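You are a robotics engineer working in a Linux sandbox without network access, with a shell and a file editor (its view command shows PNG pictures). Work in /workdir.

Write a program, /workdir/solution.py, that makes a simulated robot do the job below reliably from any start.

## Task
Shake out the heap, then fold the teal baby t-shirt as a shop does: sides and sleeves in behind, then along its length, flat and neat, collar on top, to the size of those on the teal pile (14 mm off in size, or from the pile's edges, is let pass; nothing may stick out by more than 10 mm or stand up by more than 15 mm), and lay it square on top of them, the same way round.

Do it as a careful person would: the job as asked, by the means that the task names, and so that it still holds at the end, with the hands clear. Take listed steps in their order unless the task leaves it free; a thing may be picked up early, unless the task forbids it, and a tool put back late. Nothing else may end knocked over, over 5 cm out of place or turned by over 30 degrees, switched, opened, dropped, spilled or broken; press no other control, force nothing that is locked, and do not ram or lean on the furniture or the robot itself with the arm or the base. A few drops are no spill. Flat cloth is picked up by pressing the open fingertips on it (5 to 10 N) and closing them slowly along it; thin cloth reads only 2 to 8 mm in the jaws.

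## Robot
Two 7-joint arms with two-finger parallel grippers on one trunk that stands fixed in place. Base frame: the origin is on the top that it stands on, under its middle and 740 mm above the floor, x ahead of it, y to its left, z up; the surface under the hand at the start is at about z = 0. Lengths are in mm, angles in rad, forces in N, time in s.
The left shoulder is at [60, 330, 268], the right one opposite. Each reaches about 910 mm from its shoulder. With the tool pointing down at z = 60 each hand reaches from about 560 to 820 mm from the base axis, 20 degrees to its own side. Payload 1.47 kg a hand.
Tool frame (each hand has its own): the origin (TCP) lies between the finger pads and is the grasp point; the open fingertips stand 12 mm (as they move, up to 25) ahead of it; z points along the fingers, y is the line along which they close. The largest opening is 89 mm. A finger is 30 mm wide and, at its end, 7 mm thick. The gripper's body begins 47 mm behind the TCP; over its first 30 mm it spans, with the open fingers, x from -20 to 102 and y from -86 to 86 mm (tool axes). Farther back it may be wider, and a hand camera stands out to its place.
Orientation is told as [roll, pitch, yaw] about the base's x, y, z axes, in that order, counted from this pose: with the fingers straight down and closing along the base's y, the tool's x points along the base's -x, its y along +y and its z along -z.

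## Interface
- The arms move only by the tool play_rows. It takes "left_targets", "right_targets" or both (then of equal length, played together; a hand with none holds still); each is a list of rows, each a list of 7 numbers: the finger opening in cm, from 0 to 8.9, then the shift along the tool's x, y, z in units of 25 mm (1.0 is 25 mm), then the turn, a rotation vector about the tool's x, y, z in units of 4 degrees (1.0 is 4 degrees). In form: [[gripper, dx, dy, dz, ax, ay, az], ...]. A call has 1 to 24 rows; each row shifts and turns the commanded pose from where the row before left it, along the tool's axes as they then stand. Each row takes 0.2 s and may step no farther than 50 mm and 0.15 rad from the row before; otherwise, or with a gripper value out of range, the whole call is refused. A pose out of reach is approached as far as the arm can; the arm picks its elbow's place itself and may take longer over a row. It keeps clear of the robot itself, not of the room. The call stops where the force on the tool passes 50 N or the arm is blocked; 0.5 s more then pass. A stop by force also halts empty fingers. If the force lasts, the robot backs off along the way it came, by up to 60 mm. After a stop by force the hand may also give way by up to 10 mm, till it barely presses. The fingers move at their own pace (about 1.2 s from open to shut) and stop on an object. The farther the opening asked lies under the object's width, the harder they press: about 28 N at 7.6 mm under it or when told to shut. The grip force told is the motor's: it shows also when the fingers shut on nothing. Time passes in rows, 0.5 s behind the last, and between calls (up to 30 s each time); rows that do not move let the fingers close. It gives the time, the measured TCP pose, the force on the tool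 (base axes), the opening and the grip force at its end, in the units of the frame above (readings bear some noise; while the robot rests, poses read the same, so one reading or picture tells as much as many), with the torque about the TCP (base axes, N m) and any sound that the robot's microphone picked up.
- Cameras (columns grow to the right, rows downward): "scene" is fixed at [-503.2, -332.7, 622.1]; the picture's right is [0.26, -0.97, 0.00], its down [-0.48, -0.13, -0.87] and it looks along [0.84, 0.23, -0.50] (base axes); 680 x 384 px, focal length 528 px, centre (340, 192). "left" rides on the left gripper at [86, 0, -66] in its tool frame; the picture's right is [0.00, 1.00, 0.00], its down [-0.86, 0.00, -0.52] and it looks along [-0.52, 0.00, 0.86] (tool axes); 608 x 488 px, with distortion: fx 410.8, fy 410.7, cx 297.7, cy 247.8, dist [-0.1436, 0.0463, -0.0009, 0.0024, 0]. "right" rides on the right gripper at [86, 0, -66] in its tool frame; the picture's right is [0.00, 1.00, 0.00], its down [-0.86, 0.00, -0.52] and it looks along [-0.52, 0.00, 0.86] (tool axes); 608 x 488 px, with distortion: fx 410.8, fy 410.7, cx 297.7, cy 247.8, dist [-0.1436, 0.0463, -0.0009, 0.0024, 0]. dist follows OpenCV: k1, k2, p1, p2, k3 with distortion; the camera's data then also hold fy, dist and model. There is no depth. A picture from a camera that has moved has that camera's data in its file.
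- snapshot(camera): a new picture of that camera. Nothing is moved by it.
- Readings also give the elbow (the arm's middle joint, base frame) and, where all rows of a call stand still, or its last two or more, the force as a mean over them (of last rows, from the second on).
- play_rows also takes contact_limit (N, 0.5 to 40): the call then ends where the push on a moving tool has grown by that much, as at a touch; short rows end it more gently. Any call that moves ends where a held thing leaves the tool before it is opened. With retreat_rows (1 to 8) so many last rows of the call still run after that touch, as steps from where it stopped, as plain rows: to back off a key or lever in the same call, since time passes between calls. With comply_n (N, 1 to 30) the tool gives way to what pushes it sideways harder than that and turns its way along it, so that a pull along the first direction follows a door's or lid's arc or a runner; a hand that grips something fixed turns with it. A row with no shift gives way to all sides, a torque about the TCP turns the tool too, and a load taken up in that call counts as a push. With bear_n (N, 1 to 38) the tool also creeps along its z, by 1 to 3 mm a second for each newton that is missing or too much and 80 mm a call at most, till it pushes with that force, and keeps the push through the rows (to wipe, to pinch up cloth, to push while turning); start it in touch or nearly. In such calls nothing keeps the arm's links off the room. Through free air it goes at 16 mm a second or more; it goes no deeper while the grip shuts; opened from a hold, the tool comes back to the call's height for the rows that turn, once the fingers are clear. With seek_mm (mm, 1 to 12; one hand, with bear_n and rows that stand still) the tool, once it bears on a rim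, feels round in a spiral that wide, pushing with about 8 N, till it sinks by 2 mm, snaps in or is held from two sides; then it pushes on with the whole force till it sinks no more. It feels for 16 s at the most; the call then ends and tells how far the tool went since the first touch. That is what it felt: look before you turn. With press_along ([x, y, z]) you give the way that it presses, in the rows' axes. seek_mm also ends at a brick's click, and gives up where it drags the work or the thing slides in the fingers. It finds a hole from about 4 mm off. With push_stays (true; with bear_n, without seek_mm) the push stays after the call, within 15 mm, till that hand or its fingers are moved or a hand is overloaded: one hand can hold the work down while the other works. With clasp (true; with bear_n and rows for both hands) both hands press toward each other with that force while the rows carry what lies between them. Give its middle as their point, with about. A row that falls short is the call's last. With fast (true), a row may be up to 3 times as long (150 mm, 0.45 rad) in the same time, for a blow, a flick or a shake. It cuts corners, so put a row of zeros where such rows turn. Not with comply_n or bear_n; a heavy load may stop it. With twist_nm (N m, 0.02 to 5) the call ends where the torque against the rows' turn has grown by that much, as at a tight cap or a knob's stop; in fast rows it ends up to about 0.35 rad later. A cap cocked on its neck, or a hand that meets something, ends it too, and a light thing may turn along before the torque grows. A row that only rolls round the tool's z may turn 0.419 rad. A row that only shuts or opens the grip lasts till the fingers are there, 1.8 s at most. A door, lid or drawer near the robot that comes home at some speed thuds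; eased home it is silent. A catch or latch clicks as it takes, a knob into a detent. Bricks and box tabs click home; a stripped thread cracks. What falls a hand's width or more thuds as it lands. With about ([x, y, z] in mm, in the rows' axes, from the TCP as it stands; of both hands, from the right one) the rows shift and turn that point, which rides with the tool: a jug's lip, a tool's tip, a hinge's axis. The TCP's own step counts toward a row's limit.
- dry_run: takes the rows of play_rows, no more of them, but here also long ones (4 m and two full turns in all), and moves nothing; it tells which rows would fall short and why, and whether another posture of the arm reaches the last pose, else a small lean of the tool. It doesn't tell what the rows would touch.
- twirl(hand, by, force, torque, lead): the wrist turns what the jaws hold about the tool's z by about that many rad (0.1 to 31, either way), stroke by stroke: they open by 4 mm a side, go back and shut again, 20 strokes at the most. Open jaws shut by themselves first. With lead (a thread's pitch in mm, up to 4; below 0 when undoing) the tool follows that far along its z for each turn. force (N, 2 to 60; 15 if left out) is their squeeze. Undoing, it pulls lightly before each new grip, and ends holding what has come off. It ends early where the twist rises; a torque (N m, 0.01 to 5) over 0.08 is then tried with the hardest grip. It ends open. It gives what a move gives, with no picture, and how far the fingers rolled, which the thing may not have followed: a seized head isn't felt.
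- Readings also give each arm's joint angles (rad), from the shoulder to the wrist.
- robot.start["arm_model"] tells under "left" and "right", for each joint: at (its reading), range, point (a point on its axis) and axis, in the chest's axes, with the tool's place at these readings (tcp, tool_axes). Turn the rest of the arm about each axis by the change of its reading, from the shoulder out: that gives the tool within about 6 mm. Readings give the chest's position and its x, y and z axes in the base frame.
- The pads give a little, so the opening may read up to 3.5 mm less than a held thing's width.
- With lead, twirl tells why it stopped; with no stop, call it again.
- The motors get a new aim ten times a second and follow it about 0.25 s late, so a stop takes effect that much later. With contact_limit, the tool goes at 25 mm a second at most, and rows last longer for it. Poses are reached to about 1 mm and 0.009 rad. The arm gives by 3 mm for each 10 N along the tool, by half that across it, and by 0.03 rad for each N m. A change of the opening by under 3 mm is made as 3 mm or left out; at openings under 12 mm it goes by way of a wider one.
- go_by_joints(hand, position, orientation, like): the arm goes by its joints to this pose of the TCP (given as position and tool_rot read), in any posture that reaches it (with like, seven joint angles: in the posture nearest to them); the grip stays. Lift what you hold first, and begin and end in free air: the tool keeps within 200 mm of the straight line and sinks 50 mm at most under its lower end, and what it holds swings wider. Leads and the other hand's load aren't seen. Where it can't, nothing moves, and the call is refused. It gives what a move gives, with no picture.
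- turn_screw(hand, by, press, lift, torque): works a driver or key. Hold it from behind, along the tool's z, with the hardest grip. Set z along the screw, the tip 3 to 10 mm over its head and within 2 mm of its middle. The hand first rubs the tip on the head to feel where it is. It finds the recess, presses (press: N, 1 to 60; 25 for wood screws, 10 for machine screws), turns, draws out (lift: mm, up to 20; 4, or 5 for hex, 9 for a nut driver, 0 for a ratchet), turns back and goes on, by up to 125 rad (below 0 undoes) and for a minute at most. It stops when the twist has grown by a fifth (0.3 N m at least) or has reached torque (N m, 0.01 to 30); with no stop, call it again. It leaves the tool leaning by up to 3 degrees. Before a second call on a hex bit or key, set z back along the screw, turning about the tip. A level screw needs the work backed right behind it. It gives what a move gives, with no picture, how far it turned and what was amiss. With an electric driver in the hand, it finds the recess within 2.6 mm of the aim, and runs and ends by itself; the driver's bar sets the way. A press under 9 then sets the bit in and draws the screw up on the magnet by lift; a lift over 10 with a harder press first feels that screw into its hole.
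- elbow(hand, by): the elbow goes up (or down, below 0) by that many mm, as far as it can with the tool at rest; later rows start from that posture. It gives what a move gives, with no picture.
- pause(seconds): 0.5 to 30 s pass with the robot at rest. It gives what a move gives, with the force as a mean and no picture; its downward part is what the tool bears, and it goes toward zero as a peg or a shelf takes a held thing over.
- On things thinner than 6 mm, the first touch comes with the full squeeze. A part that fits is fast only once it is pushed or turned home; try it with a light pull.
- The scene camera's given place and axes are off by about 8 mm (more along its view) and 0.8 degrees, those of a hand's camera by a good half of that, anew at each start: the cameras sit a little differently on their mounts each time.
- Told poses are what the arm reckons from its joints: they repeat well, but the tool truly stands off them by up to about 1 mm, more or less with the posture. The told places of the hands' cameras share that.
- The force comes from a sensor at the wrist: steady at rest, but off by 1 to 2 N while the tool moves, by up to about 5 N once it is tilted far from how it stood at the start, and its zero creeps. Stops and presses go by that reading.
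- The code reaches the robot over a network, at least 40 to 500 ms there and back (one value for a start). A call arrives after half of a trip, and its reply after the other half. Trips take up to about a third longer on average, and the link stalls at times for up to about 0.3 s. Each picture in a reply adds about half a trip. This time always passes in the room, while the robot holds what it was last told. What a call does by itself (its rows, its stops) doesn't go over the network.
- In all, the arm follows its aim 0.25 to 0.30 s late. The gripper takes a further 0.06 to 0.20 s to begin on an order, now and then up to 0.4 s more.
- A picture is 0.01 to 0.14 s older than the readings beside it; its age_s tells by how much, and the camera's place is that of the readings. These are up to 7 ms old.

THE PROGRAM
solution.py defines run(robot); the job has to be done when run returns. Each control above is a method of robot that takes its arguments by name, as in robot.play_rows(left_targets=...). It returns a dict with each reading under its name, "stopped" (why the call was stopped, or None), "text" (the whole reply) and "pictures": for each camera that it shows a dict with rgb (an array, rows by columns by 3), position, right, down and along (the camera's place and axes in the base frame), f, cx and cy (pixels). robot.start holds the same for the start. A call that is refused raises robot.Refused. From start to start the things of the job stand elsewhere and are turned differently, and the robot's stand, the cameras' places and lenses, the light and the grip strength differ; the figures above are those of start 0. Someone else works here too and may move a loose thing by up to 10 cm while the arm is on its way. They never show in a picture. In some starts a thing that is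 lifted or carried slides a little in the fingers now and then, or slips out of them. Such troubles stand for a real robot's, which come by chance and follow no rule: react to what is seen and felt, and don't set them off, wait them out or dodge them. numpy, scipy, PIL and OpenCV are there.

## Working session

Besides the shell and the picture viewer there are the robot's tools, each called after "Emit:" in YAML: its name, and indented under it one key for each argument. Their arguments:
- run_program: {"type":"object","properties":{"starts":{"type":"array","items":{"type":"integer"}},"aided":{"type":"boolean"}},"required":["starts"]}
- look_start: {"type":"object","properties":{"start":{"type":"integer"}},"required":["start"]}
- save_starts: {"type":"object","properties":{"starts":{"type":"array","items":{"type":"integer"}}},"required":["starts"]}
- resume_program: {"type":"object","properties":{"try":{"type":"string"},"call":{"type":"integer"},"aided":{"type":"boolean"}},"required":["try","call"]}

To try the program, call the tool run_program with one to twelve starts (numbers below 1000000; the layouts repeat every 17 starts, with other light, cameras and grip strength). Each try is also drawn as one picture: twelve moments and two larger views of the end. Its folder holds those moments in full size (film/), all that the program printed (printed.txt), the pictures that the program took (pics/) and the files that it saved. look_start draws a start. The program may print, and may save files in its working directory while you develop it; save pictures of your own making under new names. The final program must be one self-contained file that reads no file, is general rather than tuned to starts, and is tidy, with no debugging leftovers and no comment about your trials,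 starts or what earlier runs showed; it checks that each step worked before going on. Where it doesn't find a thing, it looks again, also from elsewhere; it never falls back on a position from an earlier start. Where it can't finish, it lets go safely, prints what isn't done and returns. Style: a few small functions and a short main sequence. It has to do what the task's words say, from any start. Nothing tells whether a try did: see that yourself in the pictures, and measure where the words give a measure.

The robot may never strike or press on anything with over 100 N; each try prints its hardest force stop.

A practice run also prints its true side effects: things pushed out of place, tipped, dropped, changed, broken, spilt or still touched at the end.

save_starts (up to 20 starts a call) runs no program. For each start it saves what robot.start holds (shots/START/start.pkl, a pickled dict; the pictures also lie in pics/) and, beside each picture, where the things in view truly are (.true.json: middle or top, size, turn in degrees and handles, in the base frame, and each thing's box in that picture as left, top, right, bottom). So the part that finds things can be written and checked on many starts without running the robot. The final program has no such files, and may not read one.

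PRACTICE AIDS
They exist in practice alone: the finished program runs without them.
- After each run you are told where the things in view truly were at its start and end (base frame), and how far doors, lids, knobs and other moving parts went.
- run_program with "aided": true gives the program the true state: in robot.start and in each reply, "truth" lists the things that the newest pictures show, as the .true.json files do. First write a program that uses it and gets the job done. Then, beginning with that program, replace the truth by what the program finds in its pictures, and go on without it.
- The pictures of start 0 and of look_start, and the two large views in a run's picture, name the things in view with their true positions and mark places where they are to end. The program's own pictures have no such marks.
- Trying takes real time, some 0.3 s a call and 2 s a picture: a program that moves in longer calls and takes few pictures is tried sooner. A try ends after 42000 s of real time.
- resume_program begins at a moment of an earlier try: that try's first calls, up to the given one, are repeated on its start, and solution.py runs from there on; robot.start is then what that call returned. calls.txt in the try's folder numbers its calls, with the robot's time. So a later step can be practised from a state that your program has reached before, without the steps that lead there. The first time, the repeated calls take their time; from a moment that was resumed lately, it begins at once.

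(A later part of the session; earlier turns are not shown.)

View /workdir/tmp/t.png

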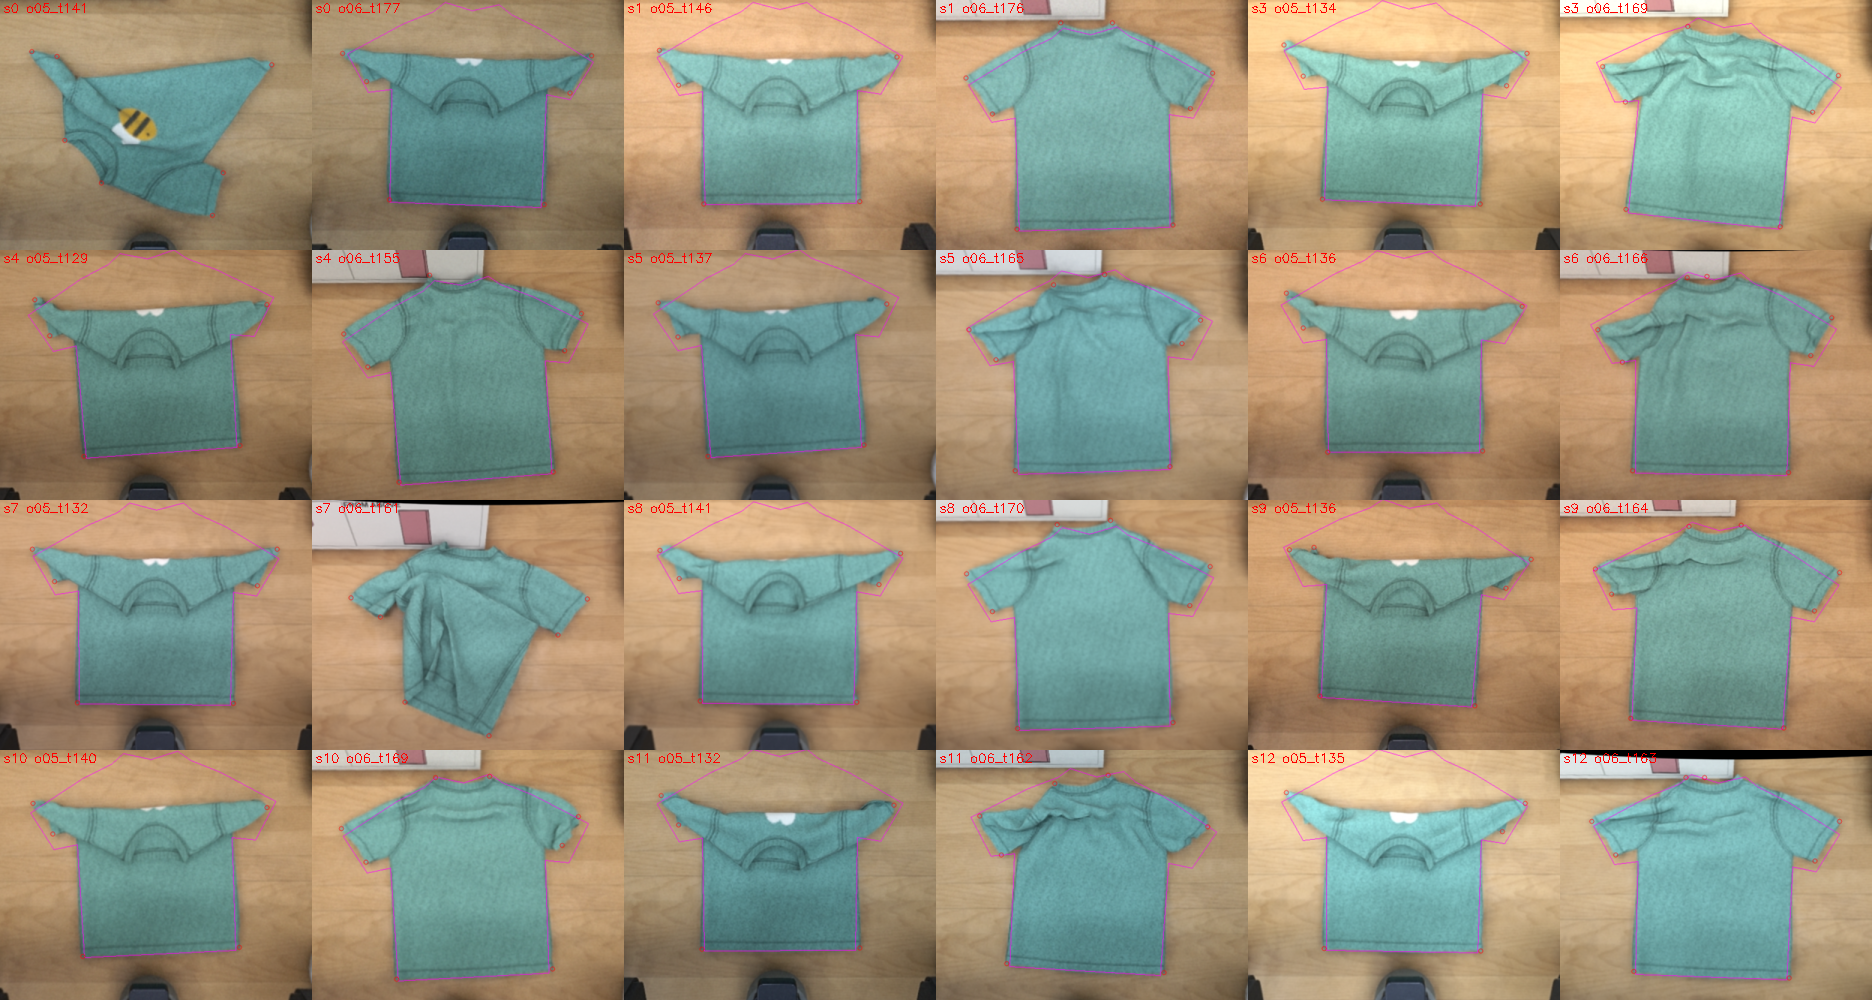

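```bash
cd /workdir; wc -l dev/*.py
```

```text
    16 dev/data.py
   131 dev/dbg.py
    11 dev/e1.py
    19 dev/e10.py
    18 dev/e11.py
    29 dev/e12.py
    19 dev/e2.py
    18 dev/e3.py
    15 dev/e4.py
    33 dev/e5.py
    17 dev/e6.py
    35 dev/e7.py
    22 dev/e8.py
    15 dev/e9.py
     9 dev/ed.py
   225 dev/lib0.py
    10 dev/m1.py
    19 dev/m2.py
    29 dev/m3.py
    23 dev/m4.py
    23 dev/m5.py
    81 dev/m6.py
    24 dev/m7.py
    24 dev/m8.py
    23 dev/m9.py
    42 dev/mock.py
     9 dev/names.py
   225 dev/p1_motion.py
   272 dev/p2_vision.py
   200 dev/p3_cell.py
   144 dev/p4_unfold.py
    97 dev/p5_fold.py
    67 dev/p6_stack.py
    17 dev/sheet.py
     6 dev/showpk.py
    10 dev/t_body.py
    24 dev/t_cal.py
    13 dev/t_col.py
    15 dev/t_cuff.py
    10 dev/t_flat.py
    27 dev/t_h.py
    17 dev/t_heap.py
    10 dev/t_heap2.py
    18 dev/t_hem.py
    13 dev/t_hem0.py
    31 dev/t_hem2.py
     9 dev/t_p4.py
    16 dev/t_pile.py
    13 dev/t_plan.py
    12 dev/t_print.py
    11 dev/t_rel.py
     8 dev/t_room.py
    12 dev/t_survey.py
     9 dev/t_yel.py
    18 dev/tile.py
    18 dev/x0.py
    39 dev/x1.py
    48 dev/x2.py
    37 dev/x3.py
    39 dev/x4.py
  2444 total
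```

```bash
cd /workdir/dev; cat p1_motion.py p3_cell.py
```

```text
from itertools import permutations, product

import cv2
import numpy as np
from scipy.ndimage import distance_transform_edt, gaussian_filter1d, map_coordinates, maximum_filter1d
from scipy.optimize import least_squares
from scipy.spatial.transform import Rotation

# Lengths are in mm and angles in degrees. A hand's pose is [x, y, z, yaw, lean x, lean y, opening]: the point
# between its fingertips, the heading that its camera looks toward, and the way that its wrist leans.
HANDS = ("left", "right")
SIDE = {"left": 1, "right": -1}
BASE = {"left": np.array([60.0, 330.0]), "right": np.array([60.0, -330.0])}
CAMERA = np.array([86.0, 0.0, -66.0])
OPEN = 89.0
# Spheres (x, y, z, radius) that cover a hand, in its tool frame; the last two move out with the fingers.
HAND_SHAPE = np.array([[0, 0, 0, 20], [0, 0, -75, 55], [88, 0, -68, 28], [-15, 0, -125, 48], [0, 0, -180, 45],
                       [0, 20, -62, 24], [0, -20, -62, 24]])
# The robot's mast and arm bases as upright cylinders (x, y, radius, height).
POSTS = np.array([[0, 0, 25, 600], [0, 0, 50, 70], [48, 0, 32, 105], [60, 330, 60, 330], [60, -330, 60, 330]])

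# The flat shirt's outline as (distance from the hem, distance from the middle line).
HALF_PATTERN = np.array([[0, 126], [188, 129], [182, 168], [245, 205], [298, 114], [320, 65], [336, 45]])
PATTERN = np.vstack([HALF_PATTERN, [[324, 0]], HALF_PATTERN[::-1] * [1, -1]]).astype(float)
HEM, LENGTH = 252.0, 336.0


class Setback(Exception):
    """A step did not work as planned."""


# ---------------------------------------------------------------- geometry

def norm(v):
    return np.linalg.norm(v, axis=-1)


def unit(v):
    return np.asarray(v, float) / max(norm(v), 1e-9)


def heading(v):
    return np.degrees(np.arctan2(v[1], v[0]))


def direction(angle):
    return np.array([np.cos(np.radians(angle)), np.sin(np.radians(angle))])


def across(v):
    return np.array([-v[1], v[0]])


def wrap(angle, period=360):
    return (angle + period / 2) % period - period / 2


def pose(at, z, yaw, opening=0.0, lean=(0, 0)):
    return np.array([at[0], at[1], z, yaw, *lean, opening], float)


def moved(p, by=(0, 0), dz=0.0, opening=None):
    return np.r_[p[:3] + [*by, dz], p[3:6], p[6] if opening is None else opening]


def turning(*angles):
    return cv2.Rodrigues(np.radians(angles))[0]


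def attitude(p):
    return turning(-p[5], p[4], 0) @ turning(0, 0, p[3])


def tool_axes(p):
    return attitude(p) * [-1, 1, -1]


def on_tool(p, points=(0, 0, 0)):
    """Where points of the tool frame are at a pose. The fingertips stand farther ahead as they close."""
    tips = np.sqrt(52.3 ** 2 - (p[6] / 2 - 10) ** 2) - 26.9
    return p[:3] + np.subtract(points, [0, 0, tips]) @ tool_axes(p).T


def spheres(p):
    return on_tool(p, HAND_SHAPE[:, :3] * [1, 1 + p[6] / 40, 1])


def easy_yaw(hand, at):
    """The yaw at which the wrist is in the middle of its range."""
    return 180 + heading(np.asarray(at)[:2] - BASE[hand])


def wrist_yaw(hand, at, yaw):
    return easy_yaw(hand, at) + wrap(yaw - easy_yaw(hand, at))


def view_pose(at, height, yaw, tilt=20.0):
    """The pose that puts the hand's camera at this height over a point."""
    p = pose(at, height, yaw, OPEN, tilt * direction(yaw))
    p[:3] += p[:3] - on_tool(p, CAMERA)
    return p


def park_pose(hand):
    return pose(BASE[hand] + [200, 130 * SIDE[hand]], 328, 180, OPEN)


def arc(hand, start, goal, count):
    """Poses on the way from one to another that bends round the arm's base."""
    ends = np.array([start[:2], goal[:2]]) - BASE[hand]
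    way = np.linspace(start, goal, count + 1)
    way[:, :2] = BASE[hand] + (np.linspace(*norm(ends), count + 1) * direction(np.linspace(*heading(ends.T), count + 1))).T
    return way[1:]


def reach_margin(hand, p):
    """By how many mm, or degrees of the wrist, a pose lies inside the arm's range."""
    wrist = on_tool(p, [0, 0, -247]) - [*BASE[hand], 268]
    out, up = norm(wrist[:2]) - 76, wrist[2]
    span = np.hypot(out, up)
    upper_arm = np.arctan2(up, out) + np.arccos(np.clip((298 ** 2 + span ** 2 - 351 ** 2) / (596 * span), -1, 1))
    elbow = BASE[hand] + 298 * np.cos(upper_arm) * unit(wrist[:2])
    mast = min(norm(np.linspace(BASE[hand], p[:2], 25)).min() - 75, norm(elbow) - 85)
    other = (norm(spheres(p)[:, :2] - BASE[hand] * [1, -1]) - HAND_SHAPE[:, 3]).min() - 125
    return min(span - 135, 640 - span, mast, other, 2 * (171 - abs(p[3] - easy_yaw(hand, p))))


def within_reach(hand, p):
    """The pose, leaned with its fingertips level if it lies too near the arm's base."""
    if reach_margin(hand, p) > 8:
        return p
    leaned = [p + [0, 0, 0.17 * abs(tilt), 0, *(tilt * direction(p[3])), 0] for tilt in (0, 4, -4, 8, -8)]
    return max(leaned, key=lambda q: min(reach_margin(hand, q), 8))


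def post_margin(p, posts=POSTS):
    centres = spheres(p)[:, None]
    beside = norm(centres[..., :2] - posts[:, :2]) - posts[:, 2]
    above = np.maximum(centres[..., 2] - posts[:, 3], 0)
    return (np.hypot(np.maximum(beside, 0), above) - HAND_SHAPE[:, 3:]).min()


def pair_margin(left, right):
    """The gap between the two hands, or between the two arms seen from above."""
    hands = norm(spheres(left)[:, None] - spheres(right)) - HAND_SHAPE[:, 3] - HAND_SHAPE[:, 3:]
    arms = [np.linspace(BASE[hand], p[:2], 25) for hand, p in zip(HANDS, (left, right))]
    return min(hands.min(), norm(arms[0][:, None] - arms[1]).min() - 90)


# ---------------------------------------------------------------- motion

class Arms:
    """Moves both hands through waypoints and keeps track of their commanded poses."""

    def __init__(self, robot):
        self.robot, self.reading, self.at = robot, robot.start, {}
        for hand in HANDS:
            where, opening = self.reading[hand + "_position"], self.opening(hand)
            self.at[hand] = pose(where, 0, easy_yaw(hand, where), opening * (opening > 15))
            self.sync(hand)

    def opening(self, hand):
        return self.reading[hand + "_gripper_width"]

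    def sync(self, hand):
        """Take the measured pose as the commanded one."""
        at, turn = self.at[hand], Rotation.from_euler("xyz", self.reading[hand + "_tool_rot"]).as_matrix()
        at[4:6] = unit(turn[:2, 2]) * np.degrees(np.arcsin(norm(turn[:2, 2])))
        at[3] += heading(attitude(at).T @ turn[:, 0])
        at[:3] += self.reading[hand + "_position"] - on_tool(at)

    def rows(self, hand, poses):
        rows = []
        for p in poses:
            axes = tool_axes(self.at[hand])
            shift = (on_tool(p) - on_tool(self.at[hand])) @ axes / 25
            turn = Rotation.from_matrix(axes.T @ tool_axes(p)).as_rotvec(degrees=True) / 4
            rows.append([float(v) for v in (np.clip(p[6] / 10, 0, 8.9), *shift, *turn)])
            self.at[hand] = p.copy()
        return rows

    def move(self, paths, step=45.0, **options):
        """Play the hands' waypoints together, in rows of at most `step` mm."""
        paths = {h: [self.at[h], *np.atleast_2d(np.array(p, float))] for h, p in paths.items()}
        count = max(len(p) for p in paths.values())
        paths = {h: np.array(p + [p[-1]] * (count - len(p))) for h, p in paths.items()}
        turn = 20.0 if step > 49 else 7.0
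        times = []
        for i in range(count - 1):
            shift = max(norm(on_tool(p[i + 1]) - on_tool(p[i])) for p in paths.values())
            angle = max(norm(p[i + 1, 3:6] - p[i, 3:6]) for p in paths.values())
            n = max(1, int(np.ceil(max(shift / step, angle / turn))))
            times += list(i + np.arange(1, n + 1) / n)
        if step > 49:
            options["fast"] = True
        for first in range(0, len(times), 24):
            rows = {h + "_targets": self.rows(h, np.array([np.interp(times[first:first + 24], range(count), c)
                                                           for c in p.T]).T) for h, p in paths.items()}
            self.reading = self.robot.play_rows(**rows, **options)
            if not self.arrived(paths, "contact_limit" in options):
                break

    def arrived(self, hands, may_touch):
        stopped = self.reading["stopped"]
        for hand in hands:
            miss = norm(self.reading[hand + "_position"] - on_tool(self.at[hand]))
            if stopped or miss > 4 + 0.4 * norm(self.reading[hand + "_ft_force"]):
                self.sync(hand)
                if not stopped and miss > 15:
                    stopped = f"the {hand} hand fell short by {miss:.0f} mm"
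        if stopped and not (may_touch and "as was asked" in stopped):
            raise Setback(stopped)
        return not stopped

    def swing(self, hand, goal):
        """Go by the joints, so that the elbow ends above the line from the arm's base to its hand."""
        goal, easy = moved(goal, opening=self.at[hand][6]), easy_yaw(hand, goal)
        like = np.radians([SIDE[hand] * (180 - easy), 0, 0, 115, 0, 80, SIDE[hand] * (goal[3] - easy)])
        try:
            self.reading = self.robot.go_by_joints(hand=hand, position=on_tool(goal).tolist(), like=like.tolist(),
                                                   orientation=Rotation.from_matrix(attitude(goal)).as_euler("xyz").tolist())
        except self.robot.Refused:
            return self.move({hand: arc(hand, self.at[hand], goal, 12)})
        self.at[hand] = goal
        self.arrived([hand], False)


# ---------------------------------------------------------------- the robot at its table

def far(start, goal):
    return norm((goal - start)[[0, 1, 3, 4, 5]]) > 95


def raised(poses, heights):
    return {hand: moved(poses[hand], dz=max(0, z - poses[hand][2])) for hand, z in zip(HANDS, heights)}


class Cell(Arms):
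    """The arms with their cameras and what they know of the table."""

    MAP_CENTRE, MAP_HALF = np.array([260.0, -100.0]), (380, 720)

    def __init__(self, robot):
        super().__init__(robot)
        self.mount = {hand: np.zeros(6) for hand in HANDS}
        self.map_origin = self.MAP_CENTRE - self.MAP_HALF
        self.table = self.room = self.spot = self.shirt_at = self.pile_at = None

    def picture(self, hand):
        return remounted(self.robot.snapshot(camera=hand)["pictures"][hand], self.mount[hand])

    def travel(self, goals):
        """Go to these poses by the safest route through free air; a hand without one keeps out of the way."""
        parks = {hand: park_pose(hand) for hand in HANDS}
        goals = {**parks, **goals}
        routes = [] if any(far(self.at[hand], goals[hand]) for hand in HANDS) else [[goals]]
        for heights, (first, _) in product(((245, 245), (245, 415), (415, 245)), permutations(HANDS)):
            up, aside, over = (raised(poses, heights) for poses in (self.at, parks, goals))
            routes += [[up, {**up, first: over[first]}, over, goals],
                       [up, {**up, first: aside[first]}, {**over, first: aside[first]}, over, goals]]
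        for stage in min(routes, key=self.risk):
            for hand in HANDS:
                if far(self.at[hand], stage[hand]):
                    self.swing(hand, stage[hand])
            if max(np.abs(stage[hand] - self.at[hand])[:7 if stage is goals else 6].max() for hand in HANDS) > 0.5:
                self.move(stage, step=80)

    def risk(self, route):
        risk = 0
        for start, goal in zip([self.at] + route, route):
            length = max(norm(goal[hand][:6] - start[hand][:6]) for hand in HANDS)
            if length > 1:
                margins = self.margins({hand: arc(hand, start[hand], goal[hand], 12) for hand in HANDS}, 20)
                risk += np.sum(np.minimum(np.subtract(margins, 15), 0) ** 2) + length + 100
        return risk

    def margins(self, plan, berth=0):
        """The room that the hands have along their tracks: to things, to the ends of their reach, to each other."""
        room = [min(reach_margin(hand, p), self.clearance(p)) for hand in plan for p in plan[hand]]
        count = len(room) // len(plan)
        pairs = zip(*(plan.get(hand, [park_pose(hand)] * count) for hand in HANDS))
        return room + [pair_margin(*pair) - berth for pair in pairs]

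    def pieces(self, picture, near, z):
        """The pieces of cloth on the table that a picture shows, the nearest to a point first."""
        view = TopView(picture, near, z, (330, 400))
        pieces = [Cloth(view, c) for c in outlines(grow(grow(view.teal, 2), -2))]
        return sorted((c for c in pieces if sample(self.table, c.centre - self.map_origin)),
                      key=lambda c: norm(c.centre - near))

    def look(self, at, height, tilt=20.0):
        """A picture from above a point."""
        hand = "left" if at[1] > -100 else "right"
        poses = [view_pose(np.clip(at, [190, -750], [400, 450]), height, 180 + turn * SIDE[hand], tilt) for turn in (0, -30, -60, -90)]
        self.travel({hand: max(poses, key=lambda p: min(reach_margin(hand, p), self.clearance(p), 15))})
        return self.picture(hand)

    def find(self, near, z=2.0, height=520):
        """The piece of cloth nearest to a point; it is looked for from several places."""
        for attempt in range(5):
            picture = self.look(near + 70 * (attempt > 1) * direction(120 * attempt), min(height + 60 * attempt, 560))
            for cloth in self.pieces(picture, near, z)[:1]:
                near = cloth.centre
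                if cloth.whole or attempt == 4:
                    return cloth
        raise Setback("the cloth is not to be seen")

    def find_shirt(self, z=2.0, height=520):
        cloth = self.find(self.shirt_at, z, height)
        self.shirt_at = cloth.centre
        return cloth

    def relief(self, at, floor):
        """Two pictures from side by side, and the height of everything round a point."""
        return Relief([self.look(at + [25, aside], floor + 315, 24) for aside in (45, -45)], at, floor)

    def posts(self):
        return np.vstack([POSTS, [*self.pile_at, 115, 50]])

    def clearance(self, p):
        """The gap between a hand and what stands on the table, which is taken to lean away upward."""
        if self.room is None:
            return post_margin(p)
        fingers = Frame(p[:2], direction(p[3])).place(list(product((-15, 15), (-p[6] / 2 - 7, p[6] / 2 + 7))))
        centres = np.vstack([spheres(p), np.c_[fingers, [p[2]] * 4]])
        room = sample(self.room, centres[:, :2] - self.map_origin) - np.r_[HAND_SHAPE[:, 3], [3] * 4]
        return min(post_margin(p, self.posts()), (room + 0.33 * centres[:, 2] + 3 * np.maximum(centres[:, 2] - 320, 0)).min())

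    def assign(self, *choices, need=-8):
        """Give each track of the best choice the hand, and the way round, that leave the most room."""
        plans = []
        for rank, tracks in enumerate(choices):
            for hands, turns in product(permutations(HANDS, len(tracks)), product((0, 180), repeat=len(tracks))):
                plan = {hand: np.array(track) for hand, track in zip(hands, tracks)}
                for (hand, track), turn in zip(plan.items(), turns):
                    middle = track.mean(0)
                    track[:, 3] += wrist_yaw(hand, middle, middle[3] + turn) - middle[3]
                    track[:] = [within_reach(hand, p) for p in track]
                margins = self.margins(plan)
                stretch = sum(norm(track[0, :2] - BASE[hand]) for hand, track in plan.items())
                plans.append((min(margins), np.minimum(margins, 40).mean() - 0.005 * sum(turns) - 0.01 * stretch - 2 * rank, plan))
        least, _, plan = max(plans, key=lambda p: 3 * min(p[0], 10) + p[1])
        self.least, self.best = least, plan
        return plan if least > need else None

    def pinch(self, plan, least=1.1):
        """Set the open fingertips on the cloth at each track's first pose, and close them on the way to its second.
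        A hand whose jaws read less than `least` tries again, lower."""
        self.travel({hand: moved(track[0], dz=105) for hand, track in plan.items()})
        closing = ((0, 6), (0, 6), (0, 0), (0, 0), (0.2, 0), (0.4, 0), (0.6, 0), (1, 0))
        unsure = plan
        for lower in (0, 1.2, 2.4):
            self.move({hand: [moved(track[0] + share * (track[1] - track[0]), dz=dz - lower) for share, dz in closing]
                       for hand, track in unsure.items()}, step=12)
            unsure = {hand: track for hand, track in plan.items() if self.opening(hand) < least}
            if not unsure:
                break
        self.check_hold(plan)

    def check_hold(self, hands):
        if any(self.opening(hand) < 1.1 for hand in hands):
            raise Setback("there is no cloth in the jaws")

    def carry(self, plan, first=2, last=None, step=45.0):
        self.move({hand: track[first:last] for hand, track in plan.items()}, step)
        self.check_hold(plan)

    def press(self, hand, p, force):
        """Bring the fingertips down from a pose above the cloth until they press on it."""
        self.travel({hand: moved(p, dz=50)})
        self.move({hand: p}, step=12)
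        self.move({hand: moved(p, dz=-44)}, step=4, contact_limit=force)

    def release(self, hands, way):
        """Open, and in rising brush the held edge out along `way`, as far as there is room."""
        paths = {}
        for hand in hands:
            at = moved(self.at[hand], opening=24)
            brush = way * np.clip(1 + self.clearance(moved(at, way, 10)) / norm(way), 0, 1)
            paths[hand] = [moved(at, share * brush, dz) for share, dz in ((0, 0), (0, 0), (0.6, 2), (1, 25), (1, 110))]
        self.move(paths)

    def let_go(self):
        """Open the jaws, and rise clear of the table."""
        at = {hand: moved(p, opening=max(p[6], 30)) for hand, p in self.at.items()}
        self.move({hand: [p, p, p, moved(p, dz=max(0, 130 - p[2]))] for hand, p in at.items()})


def survey(cell):
    """Look the table over, calibrate the cameras, and find the heap, the pile and room to work."""
    stations = [([280, 100], [280, -520], 520, 180), ([280, 210], [280, -330], 420, 95),
                ([430, 120], [430, -300], 480, 265), ([280, 330], [280, -150], 520, 180)]
    pictures, views = {hand: [] for hand in HANDS}, []
    for *places, height, yaw in stations:
        cell.travel({hand: view_pose(at, height, yaw) for hand, at in zip(HANDS, places)})
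        for hand in HANDS:
            pictures[hand].append(cell.robot.snapshot(camera=hand)["pictures"][hand])
    for hand, y in zip(HANDS, (150, -350)):
        cell.mount[hand] = mount_error(pictures[hand], np.array([260, y]))
        views += [TopView(remounted(p, cell.mount[hand]), cell.MAP_CENTRE, 2, cell.MAP_HALF) for p in pictures[hand]]
    bare = [view.bare_table() for view in views]
    votes = np.sum(bare, axis=0)
    cell.table = filled(cv2.convexHull(np.concatenate(outlines(votes > 0, 20000)))[:, 0], votes.shape)
    teal = opened(np.any([view.teal for view in views], axis=0) & (votes == 0), 6)
    pieces = [c for c in outlines(teal) if cell.table[filled(c, votes.shape)].mean() > 0.7]
    if len(pieces) < 2:
        raise Setback("the shirt and the pile are not both to be seen")
    heap, pile = sorted(pieces[:2], key=lambda c: cv2.contourArea(c) / np.prod(cv2.minAreaRect(c)[1]))
    cell.shirt_at, cell.pile_at = heap.mean(0) + cell.map_origin, pile.mean(0) + cell.map_origin
    clear_below = 2 * votes >= np.sum([view.seen & ~view.teal for view in views], axis=0).clip(1)
    clear_above = np.any([view.raised(mask | view.teal, 70) for view, mask in zip(views, bare)], axis=0)
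    cloth = grow(filled(heap, votes.shape) | filled(cv2.convexHull(pile)[:, 0], votes.shape), 12)
    cell.room = -depth_map(grow(grow(clear_below & clear_above | cloth, 14), -14))
    cell.spot = work_spot(cell)


def work_spot(cell):
    """The middle of the best place to spread the shirt, with its length along x."""
    spots = np.array(list(product(range(200, 330, 2), range(-120, 140, 4))), float)
    shape = PATTERN - [LENGTH / 2, 0]
    rim = np.vstack([shape, -shape, [[-LENGTH / 2, 0], [LENGTH / 2, 0]]])
    places = spots[:, None] + rim
    posts = (norm(places[:, :, None] - cell.posts()[:, :2]) - cell.posts()[:, 2]).min(2)
    room = np.minimum(sample(cell.room, places - cell.map_origin), posts).min(1)
    return spots[np.argmax(np.minimum(room, 25) - 1.5 * np.abs(spots[:, 1]))]
```

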